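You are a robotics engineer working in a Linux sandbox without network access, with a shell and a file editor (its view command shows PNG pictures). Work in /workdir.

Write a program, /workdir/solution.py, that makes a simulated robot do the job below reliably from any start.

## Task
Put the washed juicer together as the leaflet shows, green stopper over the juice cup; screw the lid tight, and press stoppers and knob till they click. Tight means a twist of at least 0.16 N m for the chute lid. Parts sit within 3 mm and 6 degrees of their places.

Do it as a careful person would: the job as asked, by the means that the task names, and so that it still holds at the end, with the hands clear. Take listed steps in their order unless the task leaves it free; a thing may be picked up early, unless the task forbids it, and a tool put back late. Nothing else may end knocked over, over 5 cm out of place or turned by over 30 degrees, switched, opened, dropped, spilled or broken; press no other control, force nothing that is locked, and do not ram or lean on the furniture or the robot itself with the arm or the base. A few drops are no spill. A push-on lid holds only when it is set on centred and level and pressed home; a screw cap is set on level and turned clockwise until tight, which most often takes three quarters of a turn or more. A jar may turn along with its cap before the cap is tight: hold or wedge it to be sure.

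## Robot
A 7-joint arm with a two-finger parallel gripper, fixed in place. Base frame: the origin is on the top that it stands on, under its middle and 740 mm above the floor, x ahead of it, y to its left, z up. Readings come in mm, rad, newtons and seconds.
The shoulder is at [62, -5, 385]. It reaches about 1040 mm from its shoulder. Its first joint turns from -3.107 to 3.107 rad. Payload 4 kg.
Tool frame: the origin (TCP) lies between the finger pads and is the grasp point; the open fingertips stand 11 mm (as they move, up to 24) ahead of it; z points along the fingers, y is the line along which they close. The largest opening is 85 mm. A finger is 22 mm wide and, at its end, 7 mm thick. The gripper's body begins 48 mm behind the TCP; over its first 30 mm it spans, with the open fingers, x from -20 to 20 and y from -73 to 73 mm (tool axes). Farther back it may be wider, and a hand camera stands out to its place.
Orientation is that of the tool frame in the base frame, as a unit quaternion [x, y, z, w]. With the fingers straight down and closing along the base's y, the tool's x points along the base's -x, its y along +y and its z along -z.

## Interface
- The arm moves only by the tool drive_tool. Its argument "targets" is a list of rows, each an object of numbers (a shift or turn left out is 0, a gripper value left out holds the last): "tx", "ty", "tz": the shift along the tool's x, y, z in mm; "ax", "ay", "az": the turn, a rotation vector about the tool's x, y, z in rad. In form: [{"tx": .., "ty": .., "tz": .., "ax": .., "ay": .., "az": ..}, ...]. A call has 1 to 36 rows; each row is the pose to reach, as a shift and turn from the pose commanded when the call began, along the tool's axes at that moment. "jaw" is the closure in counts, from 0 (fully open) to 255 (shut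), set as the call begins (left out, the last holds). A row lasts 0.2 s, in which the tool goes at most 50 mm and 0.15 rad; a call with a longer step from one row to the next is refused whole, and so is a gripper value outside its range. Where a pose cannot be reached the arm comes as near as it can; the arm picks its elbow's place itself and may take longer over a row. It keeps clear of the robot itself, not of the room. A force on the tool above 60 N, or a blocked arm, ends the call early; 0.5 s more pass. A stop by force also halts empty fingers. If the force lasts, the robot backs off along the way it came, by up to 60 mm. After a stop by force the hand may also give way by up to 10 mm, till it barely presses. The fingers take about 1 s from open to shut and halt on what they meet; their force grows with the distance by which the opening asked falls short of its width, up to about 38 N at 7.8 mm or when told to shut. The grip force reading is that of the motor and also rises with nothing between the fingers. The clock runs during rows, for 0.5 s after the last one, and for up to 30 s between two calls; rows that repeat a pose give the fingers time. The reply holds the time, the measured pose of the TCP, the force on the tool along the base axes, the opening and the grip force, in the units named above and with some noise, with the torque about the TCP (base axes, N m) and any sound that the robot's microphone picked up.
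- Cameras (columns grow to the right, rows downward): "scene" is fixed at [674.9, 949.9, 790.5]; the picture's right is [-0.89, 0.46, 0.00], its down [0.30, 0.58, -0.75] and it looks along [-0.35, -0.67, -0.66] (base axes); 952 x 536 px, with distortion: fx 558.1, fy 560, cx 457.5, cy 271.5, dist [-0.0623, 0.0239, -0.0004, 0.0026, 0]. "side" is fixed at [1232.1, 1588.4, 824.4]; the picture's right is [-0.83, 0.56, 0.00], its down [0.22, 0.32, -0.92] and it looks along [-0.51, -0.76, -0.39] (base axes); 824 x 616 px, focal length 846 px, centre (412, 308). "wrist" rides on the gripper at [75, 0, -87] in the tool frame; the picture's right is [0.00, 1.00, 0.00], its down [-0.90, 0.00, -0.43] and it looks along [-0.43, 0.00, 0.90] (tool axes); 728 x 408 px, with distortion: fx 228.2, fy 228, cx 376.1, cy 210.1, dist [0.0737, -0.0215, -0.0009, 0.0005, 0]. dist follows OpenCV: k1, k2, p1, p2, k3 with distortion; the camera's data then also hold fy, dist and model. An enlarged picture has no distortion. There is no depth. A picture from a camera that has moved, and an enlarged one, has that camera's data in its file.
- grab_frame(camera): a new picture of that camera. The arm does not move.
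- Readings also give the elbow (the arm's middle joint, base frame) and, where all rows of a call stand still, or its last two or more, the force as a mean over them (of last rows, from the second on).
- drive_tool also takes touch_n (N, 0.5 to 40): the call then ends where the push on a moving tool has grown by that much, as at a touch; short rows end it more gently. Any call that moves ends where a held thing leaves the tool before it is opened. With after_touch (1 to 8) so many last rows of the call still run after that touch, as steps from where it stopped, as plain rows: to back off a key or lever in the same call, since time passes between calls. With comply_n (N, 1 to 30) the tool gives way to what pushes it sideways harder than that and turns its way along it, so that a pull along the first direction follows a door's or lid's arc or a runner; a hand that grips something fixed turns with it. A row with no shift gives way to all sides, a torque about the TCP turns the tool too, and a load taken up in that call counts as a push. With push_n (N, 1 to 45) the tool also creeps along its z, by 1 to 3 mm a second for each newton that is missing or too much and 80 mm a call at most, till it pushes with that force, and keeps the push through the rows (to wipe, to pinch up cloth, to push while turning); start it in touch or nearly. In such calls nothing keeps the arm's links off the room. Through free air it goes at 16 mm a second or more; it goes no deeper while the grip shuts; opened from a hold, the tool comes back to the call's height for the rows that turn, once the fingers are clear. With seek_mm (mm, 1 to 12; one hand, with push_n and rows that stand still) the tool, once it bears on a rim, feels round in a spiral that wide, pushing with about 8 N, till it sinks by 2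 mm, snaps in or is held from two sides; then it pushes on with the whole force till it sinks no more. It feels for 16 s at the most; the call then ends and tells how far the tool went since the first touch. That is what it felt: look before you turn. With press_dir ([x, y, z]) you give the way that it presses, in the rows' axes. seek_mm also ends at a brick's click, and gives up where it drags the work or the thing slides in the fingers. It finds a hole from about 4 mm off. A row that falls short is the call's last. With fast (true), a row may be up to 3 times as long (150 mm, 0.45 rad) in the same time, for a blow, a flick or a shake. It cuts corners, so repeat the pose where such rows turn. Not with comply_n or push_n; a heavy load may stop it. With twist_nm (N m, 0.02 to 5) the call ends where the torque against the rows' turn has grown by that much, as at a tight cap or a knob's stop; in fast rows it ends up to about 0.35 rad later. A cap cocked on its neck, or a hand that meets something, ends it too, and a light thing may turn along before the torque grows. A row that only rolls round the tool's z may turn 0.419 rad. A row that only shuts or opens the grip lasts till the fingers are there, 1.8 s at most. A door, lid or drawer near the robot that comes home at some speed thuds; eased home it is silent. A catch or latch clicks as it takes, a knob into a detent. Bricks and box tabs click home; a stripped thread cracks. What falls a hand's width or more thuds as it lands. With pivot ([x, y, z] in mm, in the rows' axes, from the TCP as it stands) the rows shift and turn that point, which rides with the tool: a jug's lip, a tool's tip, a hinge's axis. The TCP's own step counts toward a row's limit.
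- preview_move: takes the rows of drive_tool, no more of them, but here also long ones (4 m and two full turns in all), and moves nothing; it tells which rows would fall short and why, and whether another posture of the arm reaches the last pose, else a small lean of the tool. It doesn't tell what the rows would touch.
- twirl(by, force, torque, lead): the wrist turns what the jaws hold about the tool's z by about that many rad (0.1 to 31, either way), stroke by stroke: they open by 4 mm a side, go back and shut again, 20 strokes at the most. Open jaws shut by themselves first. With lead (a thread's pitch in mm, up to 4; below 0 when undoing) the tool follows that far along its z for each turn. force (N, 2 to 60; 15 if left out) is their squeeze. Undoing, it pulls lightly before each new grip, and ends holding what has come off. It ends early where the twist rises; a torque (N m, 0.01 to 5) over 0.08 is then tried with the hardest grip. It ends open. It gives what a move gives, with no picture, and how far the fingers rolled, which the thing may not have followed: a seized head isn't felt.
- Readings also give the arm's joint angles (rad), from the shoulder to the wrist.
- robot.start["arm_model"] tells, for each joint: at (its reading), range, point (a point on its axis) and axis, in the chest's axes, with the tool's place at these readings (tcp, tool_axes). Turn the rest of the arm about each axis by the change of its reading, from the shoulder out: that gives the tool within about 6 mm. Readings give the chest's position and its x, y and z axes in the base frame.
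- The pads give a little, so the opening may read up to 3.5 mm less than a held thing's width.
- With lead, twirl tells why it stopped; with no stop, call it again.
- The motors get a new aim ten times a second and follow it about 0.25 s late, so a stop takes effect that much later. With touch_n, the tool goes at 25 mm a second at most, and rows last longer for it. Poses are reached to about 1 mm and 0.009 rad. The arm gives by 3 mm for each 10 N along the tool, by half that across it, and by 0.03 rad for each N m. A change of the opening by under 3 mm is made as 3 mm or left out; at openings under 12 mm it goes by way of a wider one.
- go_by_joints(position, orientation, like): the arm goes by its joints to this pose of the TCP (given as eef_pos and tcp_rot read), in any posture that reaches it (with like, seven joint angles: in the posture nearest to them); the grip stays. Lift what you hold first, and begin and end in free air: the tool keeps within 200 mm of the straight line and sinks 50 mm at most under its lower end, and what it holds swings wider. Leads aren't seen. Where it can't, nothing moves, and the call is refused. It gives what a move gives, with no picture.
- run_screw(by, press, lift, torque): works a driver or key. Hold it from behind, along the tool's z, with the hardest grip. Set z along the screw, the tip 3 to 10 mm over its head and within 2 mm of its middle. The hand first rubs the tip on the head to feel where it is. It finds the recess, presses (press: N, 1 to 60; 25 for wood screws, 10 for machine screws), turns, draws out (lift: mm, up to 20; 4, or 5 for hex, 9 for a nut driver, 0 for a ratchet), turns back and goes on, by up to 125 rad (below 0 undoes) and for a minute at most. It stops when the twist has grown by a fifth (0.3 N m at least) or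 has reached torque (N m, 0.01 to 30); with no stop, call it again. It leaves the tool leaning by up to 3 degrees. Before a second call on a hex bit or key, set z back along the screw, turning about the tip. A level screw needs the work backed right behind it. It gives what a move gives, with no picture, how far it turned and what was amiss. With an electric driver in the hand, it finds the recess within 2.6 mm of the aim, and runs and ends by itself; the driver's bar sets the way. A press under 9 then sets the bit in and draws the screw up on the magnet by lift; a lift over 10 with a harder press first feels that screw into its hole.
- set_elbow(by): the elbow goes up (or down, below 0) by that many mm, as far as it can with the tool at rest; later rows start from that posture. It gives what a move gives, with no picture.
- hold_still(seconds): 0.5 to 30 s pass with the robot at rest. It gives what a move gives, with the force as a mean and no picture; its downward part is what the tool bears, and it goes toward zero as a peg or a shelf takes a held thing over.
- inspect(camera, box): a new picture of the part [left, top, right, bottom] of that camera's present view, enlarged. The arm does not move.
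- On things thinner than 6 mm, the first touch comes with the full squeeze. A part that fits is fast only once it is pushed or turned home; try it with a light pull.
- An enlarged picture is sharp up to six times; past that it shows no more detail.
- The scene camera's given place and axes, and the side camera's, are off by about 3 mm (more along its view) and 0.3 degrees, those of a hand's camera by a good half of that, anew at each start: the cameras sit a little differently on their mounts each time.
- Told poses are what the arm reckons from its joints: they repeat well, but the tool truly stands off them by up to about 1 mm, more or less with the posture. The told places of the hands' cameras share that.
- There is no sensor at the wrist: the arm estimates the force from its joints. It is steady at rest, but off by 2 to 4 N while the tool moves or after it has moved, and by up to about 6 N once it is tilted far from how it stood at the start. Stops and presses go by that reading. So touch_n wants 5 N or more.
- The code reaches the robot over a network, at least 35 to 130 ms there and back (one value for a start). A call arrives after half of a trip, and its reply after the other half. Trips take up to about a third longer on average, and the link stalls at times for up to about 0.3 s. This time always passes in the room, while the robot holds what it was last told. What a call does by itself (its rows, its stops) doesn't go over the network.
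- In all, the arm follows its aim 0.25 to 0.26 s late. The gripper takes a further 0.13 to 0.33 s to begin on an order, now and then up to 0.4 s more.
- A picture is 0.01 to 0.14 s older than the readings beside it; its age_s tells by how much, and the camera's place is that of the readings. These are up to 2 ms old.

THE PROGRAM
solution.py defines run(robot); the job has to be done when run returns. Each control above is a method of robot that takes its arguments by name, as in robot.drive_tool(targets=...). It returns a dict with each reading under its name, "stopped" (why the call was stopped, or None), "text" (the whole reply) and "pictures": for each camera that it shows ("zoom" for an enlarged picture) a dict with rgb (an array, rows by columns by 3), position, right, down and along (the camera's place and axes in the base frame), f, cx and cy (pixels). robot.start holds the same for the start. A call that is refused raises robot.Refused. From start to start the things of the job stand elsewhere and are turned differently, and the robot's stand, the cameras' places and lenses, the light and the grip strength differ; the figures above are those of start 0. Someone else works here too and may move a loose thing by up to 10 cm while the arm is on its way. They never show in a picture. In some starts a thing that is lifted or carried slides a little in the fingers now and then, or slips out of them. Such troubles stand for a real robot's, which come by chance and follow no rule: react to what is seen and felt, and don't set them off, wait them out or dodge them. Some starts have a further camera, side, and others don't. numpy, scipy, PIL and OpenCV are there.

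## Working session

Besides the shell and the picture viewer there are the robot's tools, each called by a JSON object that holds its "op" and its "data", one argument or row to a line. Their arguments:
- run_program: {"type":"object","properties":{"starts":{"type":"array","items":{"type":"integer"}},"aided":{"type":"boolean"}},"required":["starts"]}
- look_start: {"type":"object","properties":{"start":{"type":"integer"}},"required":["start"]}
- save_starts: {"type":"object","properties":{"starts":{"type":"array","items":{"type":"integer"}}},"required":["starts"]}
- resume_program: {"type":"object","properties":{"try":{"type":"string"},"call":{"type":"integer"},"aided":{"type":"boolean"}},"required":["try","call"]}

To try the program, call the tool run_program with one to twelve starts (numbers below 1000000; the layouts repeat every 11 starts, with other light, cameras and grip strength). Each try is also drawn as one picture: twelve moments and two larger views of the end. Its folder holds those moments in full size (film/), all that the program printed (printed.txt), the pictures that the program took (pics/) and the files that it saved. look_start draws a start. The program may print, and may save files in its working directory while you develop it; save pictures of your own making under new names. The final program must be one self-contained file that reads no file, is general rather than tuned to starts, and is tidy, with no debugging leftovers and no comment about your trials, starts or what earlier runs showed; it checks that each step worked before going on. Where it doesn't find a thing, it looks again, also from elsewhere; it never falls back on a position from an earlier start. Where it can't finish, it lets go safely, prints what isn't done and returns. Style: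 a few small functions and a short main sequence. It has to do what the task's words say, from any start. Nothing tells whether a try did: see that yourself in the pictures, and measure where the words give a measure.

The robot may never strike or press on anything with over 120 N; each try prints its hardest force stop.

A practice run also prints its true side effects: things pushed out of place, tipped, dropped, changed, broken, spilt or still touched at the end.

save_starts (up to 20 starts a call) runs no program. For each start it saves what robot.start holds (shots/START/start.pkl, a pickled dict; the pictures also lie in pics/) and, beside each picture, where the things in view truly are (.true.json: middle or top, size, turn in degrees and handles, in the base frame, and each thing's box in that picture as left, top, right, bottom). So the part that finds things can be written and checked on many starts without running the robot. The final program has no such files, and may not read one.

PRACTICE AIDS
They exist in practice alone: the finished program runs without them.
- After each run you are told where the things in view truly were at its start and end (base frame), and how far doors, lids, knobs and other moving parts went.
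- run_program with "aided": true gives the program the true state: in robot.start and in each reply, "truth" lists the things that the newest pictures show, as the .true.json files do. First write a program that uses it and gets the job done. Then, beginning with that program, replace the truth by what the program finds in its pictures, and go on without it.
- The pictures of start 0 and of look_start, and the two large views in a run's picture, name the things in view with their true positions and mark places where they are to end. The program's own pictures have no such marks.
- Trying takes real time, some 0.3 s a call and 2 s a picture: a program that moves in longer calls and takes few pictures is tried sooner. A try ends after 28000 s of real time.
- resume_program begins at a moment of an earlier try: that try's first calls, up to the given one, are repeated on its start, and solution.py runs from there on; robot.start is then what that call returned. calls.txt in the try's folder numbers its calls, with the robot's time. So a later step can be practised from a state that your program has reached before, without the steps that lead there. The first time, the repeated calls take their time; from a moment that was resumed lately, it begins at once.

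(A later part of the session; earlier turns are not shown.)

```bash
cd /workdir && cat src/70_look.py
```

```text
# ---------------------------------------------------------------- looking

FOUND = 0.38


def ball(thing, spare):
    """Points round a thing that a picture of it should hold."""
    return (thing.corners[::5, None] + spare * np.vstack([np.eye(3), -np.eye(3)])).reshape(-1, 3)


def survey(arm, table, stations):
    """Overlapping pictures across the mat, taken at these places along it."""
    views, (along, across, _) = [], table.mat[:3, :3].T
    stations = sorted(stations, reverse=bool(carry(inverse(table.mat), place_of(arm.tool))[0] > np.mean(stations)))
    for index, x in enumerate(stations):
        travel(arm, table, viewpoint(arm, table, carry(table.mat, np.array([x, -10, 30])), 480, Z + across * 0.2 * (-1) ** index, across))
        views.append(arm.picture(carry(table.mat, np.transpose(combinations([x], [-table.half[1] - 70, table.half[1] + 60], [0, 80])))))
    return views


def whole_length(table, count):
    return np.linspace(-1, 1, count) * (table.half[0] + 60)


def balance_colours(arm, table, views):
    x, y, z = combinations(*(np.linspace(-half, half, 40) for half in table.half), [MAT_TOP])
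    pixels = [view.project(carry(table.mat, np.c_[x, y, z])) for view in views]
    arm.gains = MAT_COLOUR / np.percentile(np.vstack([sample(view.rgb, at)[view.holds(at)] for view, at in zip(views, pixels)]), 60, 0)


def trace_mat(table, views):
    """Fits the mat's sides to where its blue ends in close pictures."""
    equations, steps = [], np.arange(-30, 30) + 0.5
    for outward in (X, -X, Y, -Y):
        reach, side = abs(outward[:2]) @ table.half, np.cross(Z, outward)
        along = np.linspace(-1, 1, 60) * (abs(side[:2]) @ table.half)
        points = carry(table.mat, Z * MAT_TOP + along[:, None, None] * side + (reach + steps[:, None]) * outward)
        for view in views:
            pixels = view.project(points)
            blue = sample(view.tones, pixels) @ [-1, 1, 0] > 0.07
            good = view.holds(pixels).all(1) & blue[:, 0] & (np.diff(blue).sum(1) == 1)
            if carry(inverse(table.mat), place_of(view.camera)) @ outward < reach:
                equations += [(*outward[:2], -at, *abs(outward[:2]), count - 30) for at, count in zip(along[good], blue[good].sum(1))]
    equations = np.vstack([equations, 0.1 * np.eye(5, 6)])
    change = least_squares(lambda change: equations[:, :5] @ change - equations[:, 5], np.zeros(5), loss="soft_l1", f_scale=0.5).x
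    table.mat, table.half = table.mat @ pose(Z * change[2], (*change[:2], 0)), table.half + change[3:]


def calibrate(arm, table, views):
    """Finds how the hand's camera sits on its mount, from views of the motor base with the hand turned several ways."""
    base = table.things["base"]
    along, across, _ = base.frame[:3, :3].T
    for side, wide in ((along / 2, across), (0, along), (-along / 2, across), (-across / 2, along)):
        travel(arm, table, viewpoint(arm, table, base.middle, 330, Z + side, wide))
        views = views + [arm.picture(base.corners)]
    table.things["base"] = refine(settle(base, views, []), views, [], (0, 0, 0.1, 5, 5, 0), camera_slack=(0.004,) * 3 + (2, 2, 3))


def locate(table, names, views):
    """Puts those of the named things on the table that the pictures show, and returns the rest."""
    for name in names:
        score, thing = search(name, views, table)
        if score > FOUND:
            table.things[name] = thing
    return [name for name in names if name not in table.things]


def look_for(arm, table, names, rounds):
    """Searches round by round of pictures until the named things are found."""
    views = []
    for stations in rounds:
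        if names and len(stations):
            views += survey(arm, table, stations)
            names = locate(table, names, views)


def look_again(arm, table, names):
    """Searches for things that are not where they were, near their old places first."""
    old = [carry(inverse(table.mat), table.things.pop(name).middle)[0] for name in names]
    stations = whole_length(table, 11)
    near = np.min(abs(stations[:, None] - old), 1) < 210
    look_for(arm, table, [name for name in SHAPES if name in names], [stations[near], stations[~near], whole_length(table, 8)])


def first_sight(arm):
    """The mat as the fixed camera shows it, if need be with the arm out of the way."""
    mat = find_mat(View(arm.robot.start["pictures"]["scene"]))
    if mat is None:
        arm.stand_clear()
        mat = find_mat(View(arm.robot.grab_frame(camera="scene")["pictures"]["scene"]))
    if mat is None:
        raise Trouble("I can't see the mat")
    return Table(*mat)


def look_over_table(arm):
    """Finds the mat, the motor base and all the parts."""
    table = first_sight(arm)
    views = survey(arm, table, whole_length(table, 10))
    balance_colours(arm, table, views)
    look_for(arm, table, locate(table, ["base"], views), [whole_length(table, 13)])
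    if "base" not in table.things:
        raise Trouble("I can't find the motor base")
    calibrate(arm, table, views)
    trace_mat(table, views)
    look_for(arm, table, locate(table, list(SHAPES)[1:], views), [whole_length(table, 13)])
    return table


def close_views(arm, table, name):
    """Pictures of a standing thing from two sides, or of a lying one from one side and from both ends."""
    thing = table.things[name]
    lies = abs(axis_of(thing.frame)[2]) < 0.7
    along = unit((axis_of(thing.frame) if lies else np.cross(Z, thing.middle - SHOULDER)) * [1, 1, 0])
    along *= np.sign(along @ (place_of(arm.tool) - thing.middle)) or 1
    across = np.cross(Z, along) * (np.sign(np.cross(Z, along) @ (SHOULDER - thing.middle)) or 1)
    views = []
    for side in (along, across, -along) if lies else (along, -along):
        travel(arm, table, viewpoint(arm, table, thing.middle, 215 + thing.shape.size, Z + 0.6 * side, name=name))
        views.append(arm.picture(ball(thing, 15)))
    return views


def missing(thing, view, others):
    """Whether a picture should show a thing and does not."""
    tallies = tally(view, thing, others, 2.5, np.zeros((1, 3)))[:, 0]
    whole = thing.shape.edges(carry(inverse(thing.frame), place_of(view.camera)))[2].sum()
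    return tallies[1] > 0.4 * whole and rating(tallies) < 0.22


def study(arm, table, name):
    """Measures a loose part from close by and returns the pictures. One that lies nowhere about may have fallen into its place."""
    if name not in table.things:
        look_for(arm, table, [name], [whole_length(table, 11), whole_length(table, 8)])
    table.things.setdefault(name, Thing(SHAPES[name], goal_of(table, name)))
    views, others = close_views(arm, table, name), table.others(name)
    thing = polish(polish(table.things[name], views, table, name), views, table, name)
    log('study', name, agreement(thing, views, others), thing.middle, axis_of(thing.frame))  #dev
    if agreement(thing, views, others)[0] < 0.3 or any(missing(thing, view, others) for view in views):
        look_again(arm, table, [name])
        raise Trouble("it is not where I last saw it")
    table.things[name] = table.grounded(thing)
    return views


def rivals(thing, table):
    """The thing and the poses that it is easily mistaken for, each with a weight for how likely it is."""
    shape, middle, axis = thing.shape, thing.middle, axis_of(thing.frame)
    hinge = unit(np.cross(Z, axis + 1e-6 * X))
    swung = lambda angle: shift(middle) @ about(hinge, angle) @ shift(-middle) @ thing.frame
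    frames = [thing.frame, swung(np.pi), *(swung(angle) for angle in ((0.02,) if axis[2] > 0.9999 else (-0.25, 0.25)))]
    frames += [shift((*middle[:2], level)) for level in table.levels(middle, 10) if shape.round and 0.8 < abs(axis[2]) < 0.9999]
    return [(1.1 if frame[2, 2] > 0.9999 else 0.9 if frame[2, 2] < -0.9 else 1.0, Thing(shape, frame)) for frame in frames]


def polish(thing, views, table, name):
    """The pose at or near a thing's own that matches close pictures best."""
    others = table.others(name)
    fits = [(weight, settle(nudged(rival, views, others), views, others, 2)) for weight, rival in rivals(thing, table)]
    return max(fits, key=lambda fit: fit[0] * agreement(fit[1], views, others, 0.7)[0])[1]


def nudged(thing, views, others, axes=(X, Y), span=6.4):
    """The thing shifted along two axes to where it matches the pictures best."""
    steps = np.arange(-span, span + 0.1, 0.8 if span < 7 else 1)
    offsets = np.transpose(combinations(steps, steps)) @ axes
    scores = agreement(thing, views, others, 1, offsets) - 0.003 * length(offsets)
    return Thing(thing.shape, shift(offsets[np.argmax(scores)]) @ thing.frame)
```

```bash
cd /workdir && cat src/75_grasp.py src/80_handle.py
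```

```text
# ---------------------------------------------------------------- the parts, and how to hold them

GAP = 7  # between each open finger and the part
RELEASE, PADS_GIVE, BACK_OFF = 11, 3, 60


@dataclass(frozen=True)
class Grip:
    """The fingers close to this width on a line from low to high, given as (radius, height).

    At radius 0 they span the part. Otherwise they pinch its wall, coming from the high end."""
    width: float
    low: tuple
    high: tuple
    lean: float = np.pi  # how far the hand may lean against that line
    squeeze: float = 7.5

    @property
    def opened(self):
        return min(self.width + 2 * GAP, FULLY_OPEN)

    @property
    def released(self):
        return min(self.width + RELEASE - 1, FULLY_OPEN)


@dataclass
class Part:
    """Where a part goes, and on which thing. Of its grips the first is the usual one; the others serve when it has toppled."""
    on: str
    at: tuple
    grips: list
    finish: str = ""
    stands: bool = True
    overshoot: float = 4  # how far past its seat it is sent when it is lowered
    push: float = 10  # and how hard at the most


@dataclass
class Move:
    """A way to take a part: the tool's pose in the part's frame, and the part's frame at the end."""
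    cost: float = np.inf
    grip: Grip = None
    hold: np.ndarray = None
    goal: np.ndarray = None
    final: bool = True


CUP_GRIPS = [Grip(59, (0, 50), (0, 85), squeeze=6), Grip(57, (0, 2), (0, 50), squeeze=6)]
STOPPER = dict(grips=[Grip(18, (0, 14.5), (0, 25))], finish="bridge", stands=False, overshoot=-1.5, push=7)
PARTS = {  # in the order of the leaflet
    "knob": Part("base", (122, 55, 9), [Grip(25.6, (0, 1), (0, 14))], finish="press"),
    "brush": Part("base", (-122, 55, 8), [Grip(20, (0, 20), (0, 50))]),
    "juice cup": Part("base", (100, 0, 8), CUP_GRIPS),
    "pulp cup": Part("base", (-100, 0, 8), CUP_GRIPS),
    "sieve": Part("juice cup", (0, 0, 64.5), [Grip(59.6, (0, 20), (0, 30)), Grip(49, (0, 6), (0, 17), squeeze=9)]),
    "drum": Part("base", (0, 0, 115.7), [Grip(4.2, (49.7, 25), (49.7, 55), lean=0.45)]),
    "yellow stopper": Part("drum", (-81, 0, 22.5), **STOPPER),
    "green stopper": Part("drum", (81, 0, 22.5), **STOPPER),
    "seal": Part("base", (0, 0, 115.7), [Grip(23.4, (0, 1.5), (0, 18.5), squeeze=5)]),
    "wiper": Part("drum", (0, 0, 3), [Grip(8, (42.4, 53), (42.4, 65), lean=0.8), Grip(9.4, (42.8, 9), (42.8, 0), lean=0.8)]),
    "strainer": Part("drum", (0, 0, 3), [Grip(77.4, (0, 68), (0, 79)), Grip(76, (0, 2), (0, 68), squeeze=6)]),
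    "auger": Part("base", (0, 0, 136), [Grip(17.8, (0, 53), (0, 70))]),
    "lid": Part("drum", (0, 0, 46.3), [Grip(40, (0, 87), (0, 112), lean=0, squeeze=40), Grip(40, (0, 87), (0, 112))], finish="screw"),
    "hopper": Part("lid", (0, 0, 85), [Grip(4.3, (27, 23.3), (45, 40.3), lean=0.45), Grip(47, (0, 0), (0, 16))]),
    "pusher": Part("hopper", (0, 0, -29), [Grip(40, (0, 57), (0, 91)), Grip(32, (0, 3), (0, 54))])}
AWKWARD = 18  # a move that costs more is worth looking for another


@cache
def holds(shape, grip):
    """Tool poses in a part's frame that close on it, each spun about the part's axis in 24 steps, and what speaks against each."""
    (low_radius, low), (radius, high) = grip.low, grip.high
    span = np.hypot(radius - low_radius, high - low)
    leans = [lean for lean in np.arange(-15, 16) * np.pi / 16 if abs(lean) <= grip.lean]
    downs = [-7, -3.5, -1, *np.linspace(0.2, 1, 5) * span]
    lean, down, depth, roll = combinations(leans, downs, [0, 1.5, 3, 5, 8, 12, 16], [0, np.pi] if radius else [0])
    line = shift((0, radius, high)) @ about(X, -np.arctan2(radius - low_radius, high - low))
    tools = line @ shift(-np.outer(down, Z)) @ about(Y, np.pi + lean) @ about(Z, roll) @ shift(np.outer(depth - tip_reach(grip.width), Z))
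    touched = carry(inverse(tools) @ line, -np.outer(np.arange(0.25, span, 0.5), Z)) - Z * tip_reach(grip.width)
    on_pad = (abs(touched[..., 0]) < 10.5) & (touched[..., 2] < -0.5) & (touched[..., 2] > -35)
    contact, bite = np.sum(on_pad, 1) / 2, np.max(-touched[..., 2] * on_pad, 1)
    own = [np.min(shape.distance(carry(tools @ shift(-Z * back), centres)) - radii, 1)
           for back, (centres, radii) in [(0, hand_spheres(grip.width))] + [(back, hand_spheres(grip.opened)) for back in (0, 10, 25, 45)]]
    good = (contact >= 6) & (bite > 2) & (own[0] > (-2.5 if radius else -1)) & (np.min(own[1:], 0) > 2)
    cost = 30 / np.maximum(contact, 1) + 6 / np.maximum(bite, 1) + abs(lean) * (4 if radius else 0.8) + 0.02 * depth
    return about(Z, full_turn(24)) @ tools[good, None], cost[good]


def slant(tools):
    """What speaks against a hand that does not point down, or has one finger above the other."""
    return np.where(tools[..., 2, 2] < 0.06, 0.8 * angle_between(axis_of(tools), -Z) ** 2 + 2 * abs(tools[..., 2, 1]), np.inf)


def awkwardness(table, tools, width, opening, skip):
    """What speaks against tool poses at which the fingers close or open: the slant, the reach, and things in the way."""
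    cost, back, gaps = slant(tools), tools @ shift(-Z * BACK_OFF), np.full(tools.shape[:-2], 12.0)
    poses = [(tools, width - PADS_GIVE), (tools, opening), (back, opening), (shift(Z * 60) @ back, opening), (shift(Z * 50) @ tools, width),
             (shift(Z * 20) @ tools, width), (tools @ shift(-Z * 15), opening), (tools @ shift(-Z * 35), opening)]
    for index, (each, jaw) in enumerate(poses):
        left = np.isfinite(cost) & (gaps > 0.3)
        if left.any():
            gaps[left] = np.minimum(gaps[left], table.clearance(each[left], hand_spheres(jaw), skip))
            cost[left] += table.effort(each[left])[1].min(0) / 2 if index in (0, 2, 4) else 0
    return np.where(gaps > 0.3, cost + 5 / (np.maximum(gaps, 0) + 0.7), np.inf)


def move_with(grip, table, name, start, goal):
    """The best move that takes a part from one frame to another in this grip. A round part may end turned about its axis."""
    (tools, cost), best = holds(SHAPES[name], grip), Move()
    turning = np.zeros((24, 24)) if SHAPES[name].round else np.where(np.eye(24), 0, np.inf)
    at_least = cost + slant(start @ tools).min(1) + slant(goal @ tools).min(1) + 1
    for batch in np.array_split(np.argsort(at_least), len(cost) // 30 + 1):
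        if at_least[batch[0]] >= best.cost:
            break
        placing = awkwardness(table, goal @ tools[batch], grip.width, grip.released, name)
        batch, placing = (each[np.isfinite(placing).any(1)] for each in (batch, placing))
        picking = awkwardness(table, start @ tools[batch], grip.width, grip.opened, name)
        total = cost[batch, None, None] + picking[:, :, None] + placing[:, None, :] + turning
        if total.min(initial=np.inf) < best.cost:
            index, first, last = np.unravel_index(np.argmin(total), total.shape)
            spins = tools[batch[index]]
            best = Move(total.min(), grip, spins[first], goal @ spins[last] @ inverse(spins[first]))
    return best


def best_move(table, name, start, goal):
    best = Move()
    for grip in PARTS[name].grips:
        if best.cost > AWKWARD:
            best = min(best, move_with(grip, table, name, start, goal), key=lambda move: move.cost)
    return best


def resting_places(table, name):
    """Frames for a part, standing and on its side, on free spots of the mat that are easy to reach."""
    shape = SHAPES[name]
    x, y, z = combinations(*(np.arange(50 - half, half - 50, 15) for half in table.half), [MAT_TOP])
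    spots = carry(table.mat, np.c_[x, y, z])
    homeward = unit((SHOULDER - spots) * [1, 1, 0])
    room = [thing.distance(spots + up * (Z + homeward)) for thing in table.others(name) for up in (5, 40, 80)]
    room = np.min(room + [box_distance(carry(inverse(table.things["base"].frame), spots)[:, :2], -TRAY_HALF, TRAY_HALF)], 0) - shape.radius
    marks = np.minimum(room, 70) - 0.2 * abs(length(spots[:, :2] - SHOULDER[:2]) - 480)
    tilts = about(Y, np.radians(np.arange(56, 121))) @ shift(-shape.middle)
    depths = carry(tilts, shape.corners)[..., 2].min(1)
    on_side = shift(-Z * depths.max()) @ tilts[np.argmax(depths)]
    best = [np.argmax(np.where(side, marks, -np.inf)) for side in (x < 0, x >= 0)]
    headings = np.arctan2(homeward[best, 1], homeward[best, 0]) + np.array([[0.5], [-0.5], [0], [1]]) * np.pi
    return [*shift(spots[best])] * PARTS[name].stands + [*(shift(spots[best]) @ about(Z, headings) @ on_side).reshape(-1, 4, 4)]


def plan(table, name, start, rests):
    """The next move of a part: to its goal if that goes well, else to a rest where it can be taken anew. Its cost counts those after it."""
    best, upright = best_move(table, name, start, goal_of(table, name)), [rest for rest in rests if rest[2, 2] > 0.99]
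    log('plan', name, len(rests), round(best.cost, 1))  #dev
    for tried, rest in enumerate(rests):
        if best.cost < AWKWARD + 1.5 * tried:
            break
        move = best_move(table, name, start, rest)
        if move.cost + 3 < best.cost:
            onward = plan(table, name, rest, [] if rest[2, 2] > 0.99 else upright).cost
            move.cost, move.final = move.cost + min(onward, 60 + 20 * (axis_of(rest) @ axis_of(start) > 0.9) - 10 * rest[2, 2]), False
            log('plan via', len(rests), axis_of(rest), round(move.cost, 1))  #dev
            best = min(best, move, key=lambda move: move.cost)
    return best

# ---------------------------------------------------------------- picking up and putting down

def check_surroundings(arm, table, centre):
    """Looks round a place for loose parts that are not where they were, and finds them again."""
    nearby = {name: thing for name, thing in table.things.items()
              if name in PARTS and name not in table.fitted and length(thing.middle - centre) < 230}
    view = arm.picture(centre + 200 * np.array([X, Y, -X, -Y]))
    doubtful = [name for name, thing in nearby.items() if missing(thing, view, table.others(name))]
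    gone = [name for name in doubtful if missing(nearby[name], arm.picture(ball(nearby[name], 15)), table.others(name))]
    log('doubtful', doubtful, gone)  #dev
    if gone:
        look_again(arm, table, gone)
        raise Trouble("the " + " and the ".join(gone) + " had moved")


def last_look(arm, table, name, views):
    """Measures a part once more from where the hand is, and makes sure that it has stayed put."""
    thing, others = table.things[name], table.others(name)
    view = arm.picture(ball(thing, 15))
    shifted = nudged(thing, [view], others, span=16)
    here, there = (agreement(each, [view], others)[0] for each in (thing, shifted))
    log('before', name, round(here, 2), round(there, 2), shifted.middle - thing.middle, thing.middle, axis_of(thing.frame))  #dev
    if missing(thing, view, others) or (length(shifted.middle - thing.middle) > 4 and there > 1.3 * here):
        table.things[name] = shifted
        raise Trouble("it has moved")
    table.things[name] = table.grounded(settle(thing, views + [view], others, 1.5))
    return table.things[name]


def reach_round(arm, table, name, move, views):
    """Brings the open fingers round a part."""
    if not move.grip:
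        raise Trouble("I can't get the fingers round it")
    grasp = table.things[name].frame @ move.hold
    travel(arm, table, grasp @ shift(-Z * BACK_OFF), move.grip.opened, [grasp, within_reach(shift(Z * 160) @ grasp)])
    check_surroundings(arm, table, place_of(grasp))
    grasp = last_look(arm, table, name, views).frame @ move.hold
    arm.home_in(grasp @ shift(-Z * BACK_OFF))
    arm.glide(grasp, touch_n=9)
    if arm.stopped:
        raise Trouble("the fingers met something")
    arm.home_in(grasp)


def pick_up(arm, table, name, move, views):
    """Closes on a part and notes how it sits in the fingers. Returns a picture of that."""
    def centred(thing):
        return Thing(thing.shape, shift(arm.tool[:3, 1] * (inverse(move.hold) - inverse(arm.tool) @ thing.frame)[1, 3]) @ thing.frame)

    reach_round(arm, table, name, move, views)
    arm.set_jaw(move.grip.width - move.grip.squeeze)
    if not max(1.2, move.grip.width - 5.5) < arm.opening < move.grip.width + 3:
        raise Trouble(f"the fingers closed to {arm.opening} mm")
    thing = centred(table.things.pop(name))
    arm.load = Thing(thing.shape, inverse(arm.tool) @ thing.frame)  #dev
    view = arm.picture(ball(thing, 15))
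    seen = refine(thing, [view], table.others(name), (0, 0, 0, 1.5, 1.5, 0.5), reach=1.5)
    log('held', name, 'correction', (seen.middle - thing.middle) @ arm.tool[:3, :3])  #dev
    arm.load = Thing(thing.shape, inverse(arm.tool) @ centred(seen).frame)
    return view


def edge_profiles(view, load, points):
    """How much of an edge a picture shows above and below points of the load, in steps of 0.1 mm."""
    placed = carry(view.told @ inverse(CAMERA) @ load.frame, points)
    pixels = view.project(placed[:, None] + np.outer(np.arange(-120, 121) / 10, view.told[:3, 1]))
    slopes = np.sum(np.gradient(sample(view.smooth, pixels), axis=1) ** 2, -1) * view.holds(pixels)
    slopes /= slopes + 9 * np.median(np.append(slopes[slopes > 0], 1))
    return slopes - ndimage.uniform_filter1d(slopes, 25)


def has_slid(arm, first_view):
    """Whether the edges of the part in the fingers have shifted since a first picture was taken."""
    view = arm.picture(ball(arm.carried, 15))
    keep('load', name=arm.robot.watch, load=arm.load.frame, first=dump(first_view), now=dump(view), error=arm.camera_error, gains=arm.gains, truth=arm.robot.true)  #dev
    points, normals, weights = first_view.outline(Thing(arm.load.shape, first_view.told @ inverse(CAMERA) @ arm.load.frame), [])
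    before, after = (edge_profiles(each, arm.load, points) for each in (first_view, view))
    weights = weights * normals[:, 1] ** 2
    matches = np.array([np.sum(weights @ (before[:, 100:-100] * after[:, start:start + 41])) for start in range(201)])
    log('slid?', (np.argmax(matches) - 100) / 10, round(matches[92:109].max() / np.r_[matches[:88], matches[113:]].max(), 2))  #dev
    return weights.sum() > 5 and matches[87:114].max() < 0.75 * np.r_[matches[:85], matches[116:]].max()


def aim(arm, table, name, target):
    """How far a thing lies to the side of its known place, seen from where the hand is: the arm's own small errors."""
    thing, view = table.things[name], arm.picture(ball(target, 20))
    seen = refine(thing, [view], table.others(name) + [arm.carried] * bool(arm.load), (0, 0, 0, 1.5, 1.5, 0.5), reach=2)
    log('aim', name, seen.middle - thing.middle)  #dev
    return shift((seen.middle - thing.middle) * [1, 1, 0])


def entry_height(table, shape, goal):
    """How far above its goal a part that comes straight down first nears anything."""
    lifts = np.arange(0, 100, 2.0)
    gaps = table.clearance(shift(np.outer(lifts, Z)) @ goal, (shape.corners, np.zeros(len(shape.corners))))
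    return lifts[gaps < 4].max(initial=0)


def lower(arm, part, seated):
    """Lowers the part in the fingers to its seat. Where it stops short it is tried again, also a little to each side."""
    end = shift(-Z * part.overshoot) @ seated
    for force, aside in zip([7] + [part.push] * 6, 1.2 * np.array([0 * X, 0 * X, 0 * X, X, -X, Y, -Y])):
        if aside.any():
            arm.home_in(shift(aside + Z * (arm.tool[2, 3] - end[2, 3] + 3)) @ end)
        arm.glide(shift(aside) @ end, step=4, touch_n=force)
        log('down off', place_of(arm.tool) - place_of(seated))  #dev
        if arm.tool[2, 3] < seated[2, 3] + 3.5:
            return
    if arm.tool[2, 3] > seated[2, 3] + 7.5:
        raise Trouble("it does not go in")


def put_down(arm, table, name, goal, support=None, first_view=None):
    """Carries the part in the fingers over its goal, sees that it is still held as it was, and lowers it until it bears."""
    entry, seated = entry_height(table, SHAPES[name], goal), goal @ inverse(arm.load.frame)
    arm.follow(np.array([arm.tool, shift(Z * 50) @ arm.tool]))
    travel(arm, table, shift(Z * (entry + 25)) @ seated, onward=[seated, seated @ shift(-Z * BACK_OFF)])
    if support:
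        seated = aim(arm, table, support, Thing(SHAPES[name], goal)) @ seated
    if first_view and has_slid(arm, first_view):
        raise Trouble("it slid in the fingers")
    arm.home_in(shift(Z * (entry + 3)) @ seated)
    lower(arm, PARTS[name], seated)


def let_go(arm, table, name):
    """Opens the fingers and backs off."""
    if arm.load:
        table.things[name], arm.load = arm.carried, None
    if arm.grip_force > 3:
        arm.set_jaw(arm.opening + RELEASE)
    arm.glide(within_reach(arm.tool @ shift(-Z * BACK_OFF)))


def move_part(arm, table, name, views, wary):
    """Takes a part one move nearer to its place, or back to where it was if it does not go there."""
    origin = table.things[name].frame
    move = plan(table, name, origin, resting_places(table, name))
    first_view = pick_up(arm, table, name, move, views)
    try:
        put_down(arm, table, name, move.goal, move.final and PARTS[name].on, move.final and wary and first_view)
    except Trouble:
        if arm.load:
            put_down(arm, table, name, origin)
        raise
    let_go(arm, table, name)
    if move.final:
        table.things[name] = Thing(SHAPES[name], move.goal)
```

```bash
cd /workdir && cat src/85_finish.py src/90_main.py; cat dev/build.sh dev/mkres.sh dev/t_all.py dev/tail_log.py dev/lg.sh dev/r3.py dev/r4.py dev/s7.py dev/s1.py
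```

```text
# ---------------------------------------------------------------- checking, pressing and screwing

LID_TRAVEL = 3.8  # how far the lid sinks from resting on the drum to tight


def goal_of(table, name):
    return table.things[PARTS[name].on].frame @ shift(PARTS[name].at)


def seating(table, name, views):
    """How far above its place a part sits, or None if the pictures do not show it there. One that is there is noted as level."""
    thing, goal, others = table.things[name], goal_of(table, name), table.others(name)
    if length(thing.middle - carry(goal, thing.shape.middle)) > 12:
        return None
    spin = about(Z, turn_of(inverse(goal) @ thing.frame)[2] * (not thing.shape.round))
    guesses = [Thing(thing.shape, goal @ shift(Z * rise) @ spin) for rise in (0, -LID_TRAVEL, 4)]
    fits = [refine(guess, views, others, (0.05, 0.05, 0.05, 3, 3, 3), reach=2.5) for guess in guesses]
    scores = [agreement(each, views, others, 0.7)[0] for each in fits + [thing]]
    off = inverse(goal) @ fits[np.argmax(np.multiply(scores[:3], (1.1, 1, 1)))].frame
    log('measured', name, np.array(scores), place_of(off), turn_of(off) * 57.3, 'tilt', round(angle_between(axis_of(off), Z) * 57.3, 1))  #dev
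    x, y, z = carry(off, Z * thing.shape.height) - Z * thing.shape.height
    if max(scores[:3]) < 0.8 * scores[3] or np.hypot(x, y) > 4 or not -7 < z < 3 or angle_between(axis_of(off), Z) > 0.09:
        return None
    height = -LID_TRAVEL * (PARTS[name].finish == "screw" and z < -LID_TRAVEL / 2)
    table.things[name] = settle(Thing(thing.shape, goal @ shift((x, y, height)) @ spin), views, others, 1.5)
    return z


def press_down(arm, table, name, tools, costs, opening, limit):
    """Presses on a part from the easiest of these tool poses till it clicks.

    The arm gives under the load, so short steps keep the hand over its mark, and rock it till both fingers bear alike."""
    tool = tools[np.argmin(costs + awkwardness(table, shift(Z * 5) @ tools, opening, opening, name) + table.effort(tools, arm.joints)[1].min(0))]
    travel(arm, table, shift(Z * 30) @ tool, opening, [tool])
    arm.set_jaw(opening)
    tool = aim(arm, table, name, table.things[name]) @ tool
    arm.home_in(shift(Z * 3) @ tool)
    clicks, pushed = arm.clicks, np.zeros(3)
    for _ in range(16):
        step = (place_of(tool) - place_of(arm.tool)) * [1.5, 1.5, 0] - Z * np.clip((limit - arm.force[2]) / 3, 0, 2.5)
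        rock = np.clip(0.033 * arm.torque @ tool[:3, 0], -0.012, 0.012) * (arm.force[2] > 10)
        arm.drive(np.array([shift(step) @ arm.tool @ about(X, rock)] * 3))
        pushed += step
        if arm.clicks > clicks or arm.force[2] > limit - 3 or arm.stopped or arm.tool[2, 3] < tool[2, 3] - 9:
            break
    log('pressed', name, arm.clicks - clicks, arm.force, place_of(arm.tool) - place_of(tool))  #dev
    arm.glide(shift(-pushed) @ arm.tool, step=8)
    arm.glide(shift(Z * 45) @ arm.tool)


def press_knob(arm, table, name):
    """Presses the knob home with the shut fingers."""
    top = carry(table.things[name].frame, Z * KNOB.height)
    azimuth, lean, roll = combinations(full_turn(8), [0, 0.15, 0.3], full_turn(12))
    tools = shift(top) @ about(Z, azimuth) @ about(Y, np.pi + lean) @ about(Z, roll + azimuth) @ shift(-Z * tip_reach(0))
    press_down(arm, table, name, tools, 10 * lean, 0, 42)


def press_stopper(arm, table, name, outside):
    """Presses a stopper with one open finger while the other bears on the drum's rim, as the loose drum would tip otherwise.

    The pads curl inwards under load, so the finger's inner edge is set this far outside the stopper's axis."""
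    drum, rim = table.things["drum"].frame, np.array([50.4, 0, DRUM.height + 0.7])
    top = carry(inverse(drum) @ table.things[name].frame, Z * (SHAPES[name].height + 1))
    apart = np.arccos((top[:2] @ top[:2] + rim[0] ** 2 - (FULLY_OPEN - outside + 2) ** 2) / (2 * length(top[:2]) * rim[0]))
    tools = []
    for side in (apart, -apart):
        across = unit(carry(about(Z, np.arctan2(top[1], top[0]) + side), rim) - top)
        down = unit(across * across[2] - Z)
        tool = shift(top + across * (FULLY_OPEN / 2 - outside) - down * tip_reach(FULLY_OPEN))
        tool[:3, :3] = np.c_[np.cross(across, down), across, down]
        tools += [drum @ tool, drum @ tool @ about(Z, np.pi)]
    press_down(arm, table, name, np.array(tools), 0, FULLY_OPEN, 54)


def screw_tight(arm, table, name, views):
    """Turns the lid by its chute till the twist rises, and sees that it has gone down its thread."""
    frame = table.things[name].frame
    reach_round(arm, table, name, best_move(table, name, frame, frame), views)
    arm.call("twirl", by=12, force=25, torque=0.25, lead=4)
    tight = "torque asked for" in (arm.stopped or "")
    let_go(arm, table, name)
    table.things[name] = Thing(LID, goal_of(table, name) @ shift(-Z * LID_TRAVEL))
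    height = seating(table, name, study(arm, table, name))
    if not tight or height is None or height > -LID_TRAVEL / 2:
        raise Trouble("it is not tight yet")


def finish(arm, table, name, views):
    """Makes a part that sits in its place fast, if it is one that has to be."""
    how = PARTS[name].finish
    if how == "screw":
        screw_tight(arm, table, name, views)
    if how == "press":
        press_knob(arm, table, name)
    for outside in (4.5, 3.5, 5.5) if how == "bridge" else ():
        if not arm.clicks:
            press_stopper(arm, table, name, outside)
    if how in ("press", "bridge") and not arm.clicks:
        raise Trouble("it has not clicked")


# ---------------------------------------------------------------- the job

def face_robot(table, name):
    """The seal is the same both ways up: the end that is easier to reach counts as its top."""
    thing = table.things[name]
    if name == "seal" and axis_of(thing.frame) @ (2 * Z + unit((SHOULDER - thing.middle) * [1, 1, 0])) < 0:
        table.things[name] = Thing(thing.shape, thing.frame @ pose(X * np.pi, Z * thing.shape.height))


def recover(arm, table, name):
    """Sets down what is still in the fingers, and lets go."""
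    with suppress(Trouble, arm.robot.Refused):
        if arm.load:
            arm.glide(shift(-Z * (arm.carried.corners[:, 2].min() + 4)) @ arm.tool, step=4, touch_n=7)
    with suppress(Trouble, arm.robot.Refused):
        let_go(arm, table, name)


def fit_part(arm, table, name):
    """Looks at a part and moves it until it is seen in its place, then makes it fast."""
    arm.clicks = 0
    arm.robot.watch = name  #dev
    for attempt in range(12):
        try:
            views = study(arm, table, name)
            face_robot(table, name)
            if seating(table, name, views) is not None:
                finish(arm, table, name, views)
                table.fitted.append(name)
                return
            move_part(arm, table, name, views, wary=attempt < 5)
        except (Trouble, arm.robot.Refused) as trouble:
            print(f"{name}: {trouble}")
            log(f"TROUBLE {name}: {trouble}")  #dev
            recover(arm, table, name)
    raise Trouble(f"the {name} does not go into its place")


def run(robot):
    arm, to_do = Arm(robot), list(PARTS)
    try:
        table = look_over_table(arm)
        while to_do:
            fit_part(arm, table, to_do[0])
            to_do.pop(0)
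        print("The juicer is put together.")
    except (Trouble, robot.Refused) as trouble:
        print(f"Stopped, because {trouble}. Not done: {', '.join(to_do)}.")
    arm.stand_clear()
#!/bin/bash
cd /workdir; if [ -n "$1" ]; then cat src/*.py dev/tail_log.py "$@" > solution.py; else cat src/*.py | grep -v '#dev$' > solution.py; fi
python3 -c "import ast;ast.parse(open('solution.py').read())"
#!/bin/bash
# mkres.sh RUN PREV_STATE 'python setup' name1 name2...
run=$1; st=$2; setup=$3; shift 3; names=$(printf "'%s'," "$@")
cat > /workdir/tmp/t_res.py <<EOF
def run(robot):
    arm,table=restore(robot,'/workdir/runs/$run/state_$st.pkl'); T=table.things
    $setup
    try:
        for name in [$names]:
            log('=====',name); fit_part(arm,table,name); save_state(arm,table,name)
        print('done')
    except Trouble as t: print('STOPPED',t)
    arm.stand_clear()
EOF
/workdir/dev/build.sh /workdir/tmp/t_res.py
def run(robot):
    r=Spy(robot); arm=Arm(r); r.arm=arm; to_do=list(PARTS)
    try:
        table=look_over_table(arm)
        log('cam',place_of(arm.camera_error),turn_of(arm.camera_error)*1e3,arm.gains,'mat',table.half,place_of(inverse(table.things['base'].frame)@table.mat))
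        for k,t in table.things.items(): log('found',k,t.middle,axis_of(t.frame))
        save_state(arm,table,'survey')
        while to_do:
            log('=====',to_do[0]); fit_part(arm,table,to_do[0]); save_state(arm,table,to_do.pop(0))
        print('done')
    except Trouble as t: print('STOPPED',t,to_do)
    arm.stand_clear()

# ---- dev
import pickle, time, os
def log(*x):
    with open('log.txt','a') as f: print(*x,file=f)
np.set_printoptions(suppress=True,precision=2,linewidth=200)
def dump(v): return dict(rgb=v.rgb,f=v.f,centre=v.centre,told=v.told,opening=v.opening)
_kept=[0]
def keep(kind,**d):
    _kept[0]+=1; pickle.dump(d,open(f'{kind}_{_kept[0]:02d}.pkl','wb')); log('kept',f'{kind}_{_kept[0]:02d}')
def brief(t):
    t=t.replace('\n',' | ')+' |'
    for k in ('elbow','chest position','chest axes',"joints allow a turn about the tool's z of",'tcp_rot'): t=re.sub(r'\| '+k+r': [^|]*','',t)
    for a,b in (('eef_pos','p'),('joint angles','q'),('grip_width','w'),('gripper_force','gf'),('torque','T'),('mean force','mF'),('force: ','F: '),(': ',' '),
                ("; the commanded pose now lies on the row's line, as far along as the tool got",''),('the force on the tool changed by as much as was asked','TOUCH')): t=t.replace(a,b)
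    return t
KEY={'clear juice cup':'juice cup','black pulp cup':'pulp cup','green froth sieve':'sieve','juicer drum':'drum','orange shaft seal':'seal','grey wiper frame':'wiper','mesh strainer':'strainer','brown auger':'auger','red hopper':'hopper','black pusher':'pusher','mesh brush':'brush','green juice stopper':'green stopper','yellow pulp stopper':'yellow stopper','chute lid':'lid','speed knob':'knob','juicer motor base':'base'}
class Spy:
    def __init__(s,r): s.r=r; s.start=r.start; s.Refused=r.Refused; s.n=0; s.watch=None; s.arm=None; s.true=None
    def resumed(s):
        s.start=dict(s.start); s.start.update({k:v for k,v in s.r.hold_still(seconds=.5).items() if k!='pictures'}); s.start['pictures']=s.r.grab_frame(camera='wrist')['pictures']; return s
    def __getattr__(s,k):
        def f(**kw):
            s.n+=1
            try: r=getattr(s.r,k)(**kw)
            except s.r.Refused as e:
                log(f'#{s.n} {k} REFUSED',e); raise
            o={a:(len(b) if a=='targets' else np.round(b,2) if a=='press_dir' else b) for a,b in kw.items() if a not in('position','orientation','like','camera')}
            extra=''
            if 'eef_pos' not in r and 'heard' in r['text']: log('SOUND',r['text'][:300])
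            for t in r.get('truth') or []:
                if KEY.get(t['name'])==s.watch and k in('inspect','grab_frame'):
                    s.true=t; extra=f"TRUE {t['centre']} tilt {t['tilt']} yaw {t['yaw']}"
                    if s.arm and s.arm.load: extra+=f" true-believed in tool {carry(inverse(s.arm.tool),np.array(t['centre']))-s.arm.load.middle} tilt {57.3*angle_between(axis_of(s.arm.tool@s.arm.load.frame),Z):.1f}"
            log(f'#{s.n}',k[:5],*[f'{a}={b}' for a,b in o.items()],brief(r['text']) if 'eef_pos' in r and k!='preview_move' else r['text'][:150].replace('\n',' ') if k=='preview_move' else '',extra)
            return r
        return f
def outside(robot,point,half=60,camera='scene'):
    p=robot.grab_frame(camera=camera)['pictures'][camera]; v=View(p); c=v.project(np.array(point,float)); h=half*v.scale(np.array(point,float))
    k=p['rgb'].shape[1]/p['rgb'].shape[0]
    return robot.inspect(camera=camera,box=[int(c[0]-h*k),int(c[1]-h),int(c[0]+h*k),int(c[1]+h)])
def save_state(arm,table,name):
    pickle.dump(dict(error=arm.camera_error,gains=arm.gains,mat=table.mat,half=table.half,frames={k:t.frame for k,t in table.things.items()},fitted=table.fitted,call=arm.robot.n),open(f'state_{name}.pkl','wb'))
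    log('STATE',name,'call',arm.robot.n,'cpu',round(time.process_time()))
def restore(robot,path):
    r=Spy(robot).resumed(); arm=Arm(r); r.arm=arm; st=pickle.load(open(path,'rb')); arm.camera_error=st['error']; arm.gains=st['gains']
    table=Table(st['mat'],st.get('half',np.array([450.,180]))); table.things={k:Thing(SHAPES[k],f) for k,f in st['frames'].items()}; table.fitted=st['fitted']
    return arm,table
#!/bin/bash
sed 's/| q [^|]*//; s/| mF [^|]*//; s/inspe box=[^]]*]/pic/; s/press_dir=[^]]*]//; s/drive targets=/d/; s/ t [0-9.]* |//; s/fast=[A-Za-z]*//' | cut -c1-${1:-200}
from data import *
def state(run,part):
    st=pickle.load(open(f'/workdir/runs/{run}/state_{part}.pkl','rb'))
    table=S.Table(st['mat'],st['half']); table.things={k:S.Thing(S.SHAPES[k],f) for k,f in st['frames'].items()}; table.fitted=st['fitted']
    eye=Eye(); eye.camera_error=st['error']; eye.gains=st['gains']
    return table,eye
def joints(run,n):
    for l in open(f'/workdir/runs/{run}/log.txt'):
        if l.startswith(f'#{n} '): return np.array(re.search(r'\| q \[(.*?)\]',l)[1].split(','),float)
if __name__=='__main__':
    table,eye=state('022_start48','pulp cup'); q=joints('022_start48',224); T=S.tool_pose(q); print(T)
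    C,R=S.hand_spheres(58.3); P=S.carry(T,C)
    for k,t in table.things.items():
        if k!='sieve':
            d=t.distance(P)-R; i=d.argmin()
            if d[i]<25: print(k,d[i].round(1),C[i],R[i],P[i])
    d=table.room_distance(P)-R; i=d.argmin(); print('room',d[i],C[i],P[i])
    print(S.place_of(S.joint_frames(q)[3:5]))
from r3 import *
def picname(run,n):
    # n-th call of the log -> picture file
    k=0
    for l in open(f'/workdir/runs/{run}/log.txt'):
        if re.match(r'#\d+ (inspe|grab_)',l):
            k+=1
            if l.startswith(f'#{n} '): return sorted(glob.glob(f'/workdir/runs/{run}/pics/*_zoom.png'))[k-1]
def view(run,n,eye):
    v=S.View(pic(picname(run,n)),eye); return v
if __name__=='__main__':
    run=sys.argv[1]; ims=[cv2.resize(pic(picname(run,int(n)))['rgb'],None,fx=.75,fy=.75,interpolation=cv2.INTER_AREA) for n in sys.argv[2:]]
    sheet(ims,2,'a.png',sys.argv[2:])
from r4 import *
run='026_start66'; table,eye=state(run,'survey'); t=table.things['knob']
ns=[int(l.split()[0][1:]) for l in open(f'/workdir/runs/{run}/log.txt') if re.match(r'#\d+ inspe',l)][14:17]
vs=[view(run,n,eye) for n in ns]; t=S.polish(S.polish(t,vs,table,'knob'),vs,table,'knob'); print(t.middle,S.axis_of(t.frame))
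sheet([crop(v,t,330,things=[]) for v in vs]+[crop(v,t,330) for v in vs],3,'a.png')
from r3 import *
from scipy.spatial.transform import Rotation as R
def vec(l,k): return np.array(re.search(r'\| '+k+r' \[(.*?)\]',l)[1].split(','),float)
for f in sorted(glob.glob('/workdir/runs/02[123]_start*/log.txt')):
    L=open(f).read().split('\n')
    for i,l in enumerate(L):
        if l.startswith('pressed') and 'stopper' in l:
            j=i-1
            while not L[j].startswith('aim'): j-=1
            true=np.array(re.search(r'TRUE \[(.*?)\]',L[j-1])[1].split(','),float) if 'TRUE' in L[j-1] else None
            rows=[x for x in L[j+1:i] if 'targets=3' in x and 'touch' not in x]
            if true is None: continue
            out=[]
            for x in rows:
                T=S.tool_pose(vec(x,'q')); y=T[:3,1]*np.sign(T[:3,1]@(true-T[:3,3]))
                F=vec(x,'F'); M=vec(x,'T'); tip=np.cross(S.axis_of(T)*.011,F)
                out.append((F[2],F[2]/2+(M-tip)@np.cross(y,S.Z)/.089,float(re.search(r'\| w ([\d.]+)',x)[1]),vec(x,'p')[2],np.degrees(np.arcsin(y[2]))))
            o=np.array(out); k=np.argmax(o[:,0]>4)
            print(f[14:26],l[8:13],l.split()[3],'F %.0f Fs %.1f | prev F %.0f Fs %.1f | w %.1f sink %.1f tilt %.1f>%.1f'%(o[-1,0],o[-1,1],o[-2,0],o[-2,1],o[-1,2],o[k,3]-o[-1,3],o[0,4],o[-1,4]),'zero %.1f'%o[0,1])
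```

```bash
cd /workdir && ls runs | tail -12; grep -n "=====\|TROUBLE\|^plan\|^study\|^route\|slid" runs/026_start74/log.txt | cut -c1-170 | head -90
```

```text
023_start61
023_start63
024_start58
025_start58
026_start65
026_start66
026_start67
026_start68
026_start71
026_start73
026_start74
026_start75
52:===== knob
58:study knob [0.69] [696.28  24.36   8.53] [-0.   -0.01  1.  ]
59:plan knob 10 5.9
80:slid? 0.0 3.14
91:study knob [0.61] [397.13 319.91  31.52] [ 0.01 -0.    1.  ]
108:===== brush
113:study brush [0.57] [592.34 592.6   60.  ] [0. 0. 1.]
114:plan brush 10 4.7
136:slid? -0.5 1.2
146:study brush [0.59] [397.9  75.7  68. ] [-0. -0.  1.]
149:===== juice cup
154:study juice cup [0.81] [615.33 216.78  54.5 ] [0. 0. 1.]
155:plan juice cup 10 1.8
176:slid? 0.0 4.13
186:study juice cup [0.39] [452.58 297.83  62.5 ] [ 0. -0.  1.]
189:===== pulp cup
196:study pulp cup [0.85] [ 578.05 -325.83   28.38] [ 0.06 -1.    0.02]
197:plan pulp cup 10 inf
198:plan pulp cup 2 7.7
199:plan via 10 [-0.34 -0.94  0.02] 12.0
200:route -4.6
231:study pulp cup [0.83] [ 620.77 -205.18   40.02] [-0.34 -0.94  0.03]
232:plan pulp cup 10 7.7
248:TROUBLE pulp cup: it slipped out of the fingers
280:study pulp cup [0.84] [ 613.11 -223.14   40.27] [-0.38 -0.92  0.01]
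281:plan pulp cup 10 7.7
307:TROUBLE pulp cup: the arm does not get there
317:study pulp cup [0.83] [ 614.01 -223.22   40.05] [-0.37 -0.93  0.01]
318:plan pulp cup 10 7.7
345:TROUBLE pulp cup: the arm does not get there
355:study pulp cup [0.83] [ 614.52 -223.07   40.03] [-0.35 -0.94  0.01]
356:plan pulp cup 10 7.7
382:TROUBLE pulp cup: the arm does not get there
392:study pulp cup [0.83] [ 615.13 -222.36   39.9 ] [-0.34 -0.94  0.01]
393:plan pulp cup 10 7.7
419:TROUBLE pulp cup: the arm does not get there
429:study pulp cup [0.83] [ 615.36 -221.7    39.61] [-0.33 -0.94  0.01]
430:plan pulp cup 10 7.7
455:TROUBLE pulp cup: the arm does not get there
465:study pulp cup [0.84] [ 615.42 -223.27   39.9 ] [-0.33 -0.95  0.01]
466:plan pulp cup 10 7.7
493:TROUBLE pulp cup: the arm does not get there
503:study pulp cup [0.83] [ 616.42 -224.34   39.77] [-0.32 -0.95  0.01]
504:plan pulp cup 10 7.7
528:TROUBLE pulp cup: the arm does not get there
538:study pulp cup [0.84] [ 617.51 -225.05   39.93] [-0.31 -0.95  0.01]
539:plan pulp cup 10 7.7
591:TROUBLE pulp cup: it does not go in
601:study pulp cup [0.84] [ 618.05 -225.27   40.04] [-0.29 -0.96  0.01]
602:plan pulp cup 10 7.7
630:TROUBLE pulp cup: the arm does not get there
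640:study pulp cup [0.83] [ 619.08 -225.24   39.81] [-0.29 -0.96  0.01]
641:plan pulp cup 10 7.7
664:TROUBLE pulp cup: the arm does not get there
```

```bash
cd /workdir && grep -n "=====\|TROUBLE\|^plan\|^study\|^route\|slid" runs/026_start75/log.txt | cut -c1-170 | sed -n '/yellow/,$p' | head -60; cat dev/data.py
```

```text
336:===== yellow stopper
345:study yellow stopper [0.69] [570.83 365.03  20.97] [ 0.94 -0.34  0.01]
346:plan yellow stopper 8 10.2
369:slid? 5.3 0.52
376:TROUBLE yellow stopper: it slid in the fingers
388:study yellow stopper [0.14] [583.94 360.85  18.47] [ 0.97 -0.24  0.05]
397:TROUBLE yellow stopper: it is not where I last saw it
404:study yellow stopper [0.67] [601.35 354.4   13.92] [ 0.  0. -1.]
405:plan yellow stopper 8 inf
406:TROUBLE yellow stopper: I can't get the fingers round it
413:study yellow stopper [0.64] [601.77 354.31  13.81] [-0.01  0.02 -1.  ]
414:plan yellow stopper 8 inf
415:TROUBLE yellow stopper: I can't get the fingers round it
422:study yellow stopper [0.68] [601.51 354.23  14.12] [ 0.    0.01 -1.  ]
423:plan yellow stopper 8 inf
424:TROUBLE yellow stopper: I can't get the fingers round it
431:study yellow stopper [0.67] [601.59 354.32  14.24] [ 0.    0.01 -1.  ]
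432:plan yellow stopper 8 inf
433:TROUBLE yellow stopper: I can't get the fingers round it
440:study yellow stopper [0.69] [601.58 354.32  13.93] [ 0.  0. -1.]
441:plan yellow stopper 8 inf
442:TROUBLE yellow stopper: I can't get the fingers round it
449:study yellow stopper [0.67] [601.49 354.32  13.76] [ 0.01  0.01 -1.  ]
450:plan yellow stopper 8 inf
451:TROUBLE yellow stopper: I can't get the fingers round it
458:study yellow stopper [0.67] [601.4  354.42  14.  ] [ 0.    0.01 -1.  ]
459:plan yellow stopper 8 inf
460:TROUBLE yellow stopper: I can't get the fingers round it
467:study yellow stopper [0.67] [601.6  354.2   13.77] [ 0.    0.01 -1.  ]
468:plan yellow stopper 8 inf
469:TROUBLE yellow stopper: I can't get the fingers round it
476:study yellow stopper [0.68] [601.71 354.34  13.8 ] [ 0.  0. -1.]
477:plan yellow stopper 8 inf
478:TROUBLE yellow stopper: I can't get the fingers round it
485:study yellow stopper [0.66] [601.62 354.35  13.98] [ 0.01  0.01 -1.  ]
486:plan yellow stopper 8 inf
487:TROUBLE yellow stopper: I can't get the fingers round it
import sys,glob,json,pickle,re,numpy as np,cv2,importlib,os,types
from PIL import Image
np.set_printoptions(suppress=True,precision=2,linewidth=200)
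def load():
    m=types.ModuleType('S'); sys.modules['S']=m
    src=''.join(open(f).read() for f in sorted(glob.glob('/workdir/src/*.py')))
    open('/workdir/tmp/S_%d.py'%os.getuid(),'w').write(src)
    exec(compile(src,'/workdir/tmp/S_%d.py'%os.getuid(),'exec'),m.__dict__); return m
S=load(); S.log=lambda *a: None
KEY={'clear juice cup':'juice cup','black pulp cup':'pulp cup','green froth sieve':'sieve','juicer drum':'drum','orange shaft seal':'seal','grey wiper frame':'wiper','mesh strainer':'strainer','brown auger':'auger','red hopper':'hopper','black pusher':'pusher','mesh brush':'brush','green juice stopper':'green stopper','yellow pulp stopper':'yellow stopper','chute lid':'lid','speed knob':'knob','juicer motor base':'base'}
def truth(n):
    out={}
    for f in glob.glob(f'/workdir/shots/{n%11}/pics/*.true.json'):
        for t in json.load(open(f))['things']:
            if t['name'] in KEY: out[KEY[t['name']]]=t
    return out
class Eye:
    def __init__(s): s.camera_error=np.eye(4); s.opening=85.; s.gains=np.ones(3)
def pic(f):
    p=json.load(open(f[:-4]+'.json')); p['rgb']=np.array(Image.open(f).convert('RGB')); return p
def views(run,eye=None,pat='*_zoom.png'):
    eye=eye or Eye()
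    return [S.View(pic(f),eye) for f in sorted(glob.glob(f'{run}/pics/{pat}'))]
def survey(n):
    return views(f'/workdir/runs/007_start{n+11}')
def draw(v,things,scale=2,sp=1.5,img=None):
    im=cv2.resize(v.rgb,None,fx=scale,fy=scale,interpolation=cv2.INTER_CUBIC) if img is None else img
    for t in things:
        p,_,w=t.shape.edges(S.carry(S.inverse(t.frame),S.place_of(v.camera)))
        for (x,y),k in zip((v.project(S.carry(t.frame,p))+.5)*scale-.5,w):
            if abs(x)<5000 and abs(y)<5000: cv2.circle(im,(int(round(x*16)),int(round(y*16))),10,(255,0,255) if k>.5 else (0,255,255),-1,cv2.LINE_AA,4)
    return im
def crop(v,t,size=360,things=None,sp=3):
    c=v.project(t.middle); r=max(np.abs(v.project(S.carry(t.frame,t.shape.corners))-c).max()*1.15,10)
    k=size/2/r; M=np.array([[k,0,size/2-k*c[0]],[0,k,size/2-k*c[1]]])
    im=cv2.warpAffine(v.rgb,M,(size,size),flags=cv2.INTER_CUBIC)
    for u in things if things is not None else [t]:
        p,_,w=u.shape.edges(S.carry(S.inverse(u.frame),S.place_of(v.camera)))
        for (x,y),q in zip(v.project(S.carry(u.frame,p))*k+M[:,2],w):
            if abs(x)<5000 and abs(y)<5000: cv2.circle(im,(int(round(x*16)),int(round(y*16))),12,(255,0,255) if q>.5 else (0,255,255),-1,cv2.LINE_AA,4)
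    return im
def sheet(ims,cols,out,labels=None):
    h,w=max(i.shape[0] for i in ims),max(i.shape[1] for i in ims); o=np.zeros((h*((len(ims)+cols-1)//cols),w*cols,3),'u1')
    for i,m in enumerate(ims):
        y,x=i//cols*h,i%cols*w; o[y:y+m.shape[0],x:x+m.shape[1]]=m
        if labels: cv2.putText(o,str(labels[i]),(x+3,y+14),cv2.FONT_HERSHEY_SIMPLEX,.45,(255,255,0),1,cv2.LINE_AA)
    Image.fromarray(o).save('/workdir/pics/'+out)
def undump(d,eye):
    v=S.View.__new__(S.View); v.__dict__.update(d); v.arm=eye; v.size=np.array(v.rgb.shape[1::-1]); return v
def found(n):
    mat,half,F=pickle.load(open(f'/workdir/tmp/found{n}.pkl','rb'))
    table=S.Table(F['base']@S.shift((0,-50,-12)),np.array([450.,180])); table.things={k:S.Thing(S.SHAPES[k],f) for k,f in F.items()}
    j=table.things['juice cup']
    if j.frame[2,2]<0: table.things['juice cup']=S.Thing(j.shape,S.shift(np.r_[j.middle[:2],12]))
    return table
def studied(s):
    d=pickle.load(open(f'/workdir/runs/008_start{s}/study.pkl','rb')); eye=Eye(); eye.camera_error=d['error']; eye.gains=d['gains']
    table=found(s%11); table.things['base']=S.Thing(S.BASE,d['base'])
    return table,{k:[undump(v,eye) for v in vs] for k,vs in d['views'].items()}
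def err(t,th):
    if t is None or th is None: return ''
    c=S.carry(th.frame,th.shape.corners); tilt=np.degrees(S.angle_between(S.axis_of(th.frame),S.Z))
    mid=th.middle; e=mid-t['centre']
    bad=S.length(e[:2])>1.8 or abs(e[2])>2 or abs(tilt-t['tilt'])>3
    return f"e {e.round(1)} tilt {tilt:.0f}/{t['tilt']} low {c[:,2].min():.1f}"+(' BAD' if bad else '')
```

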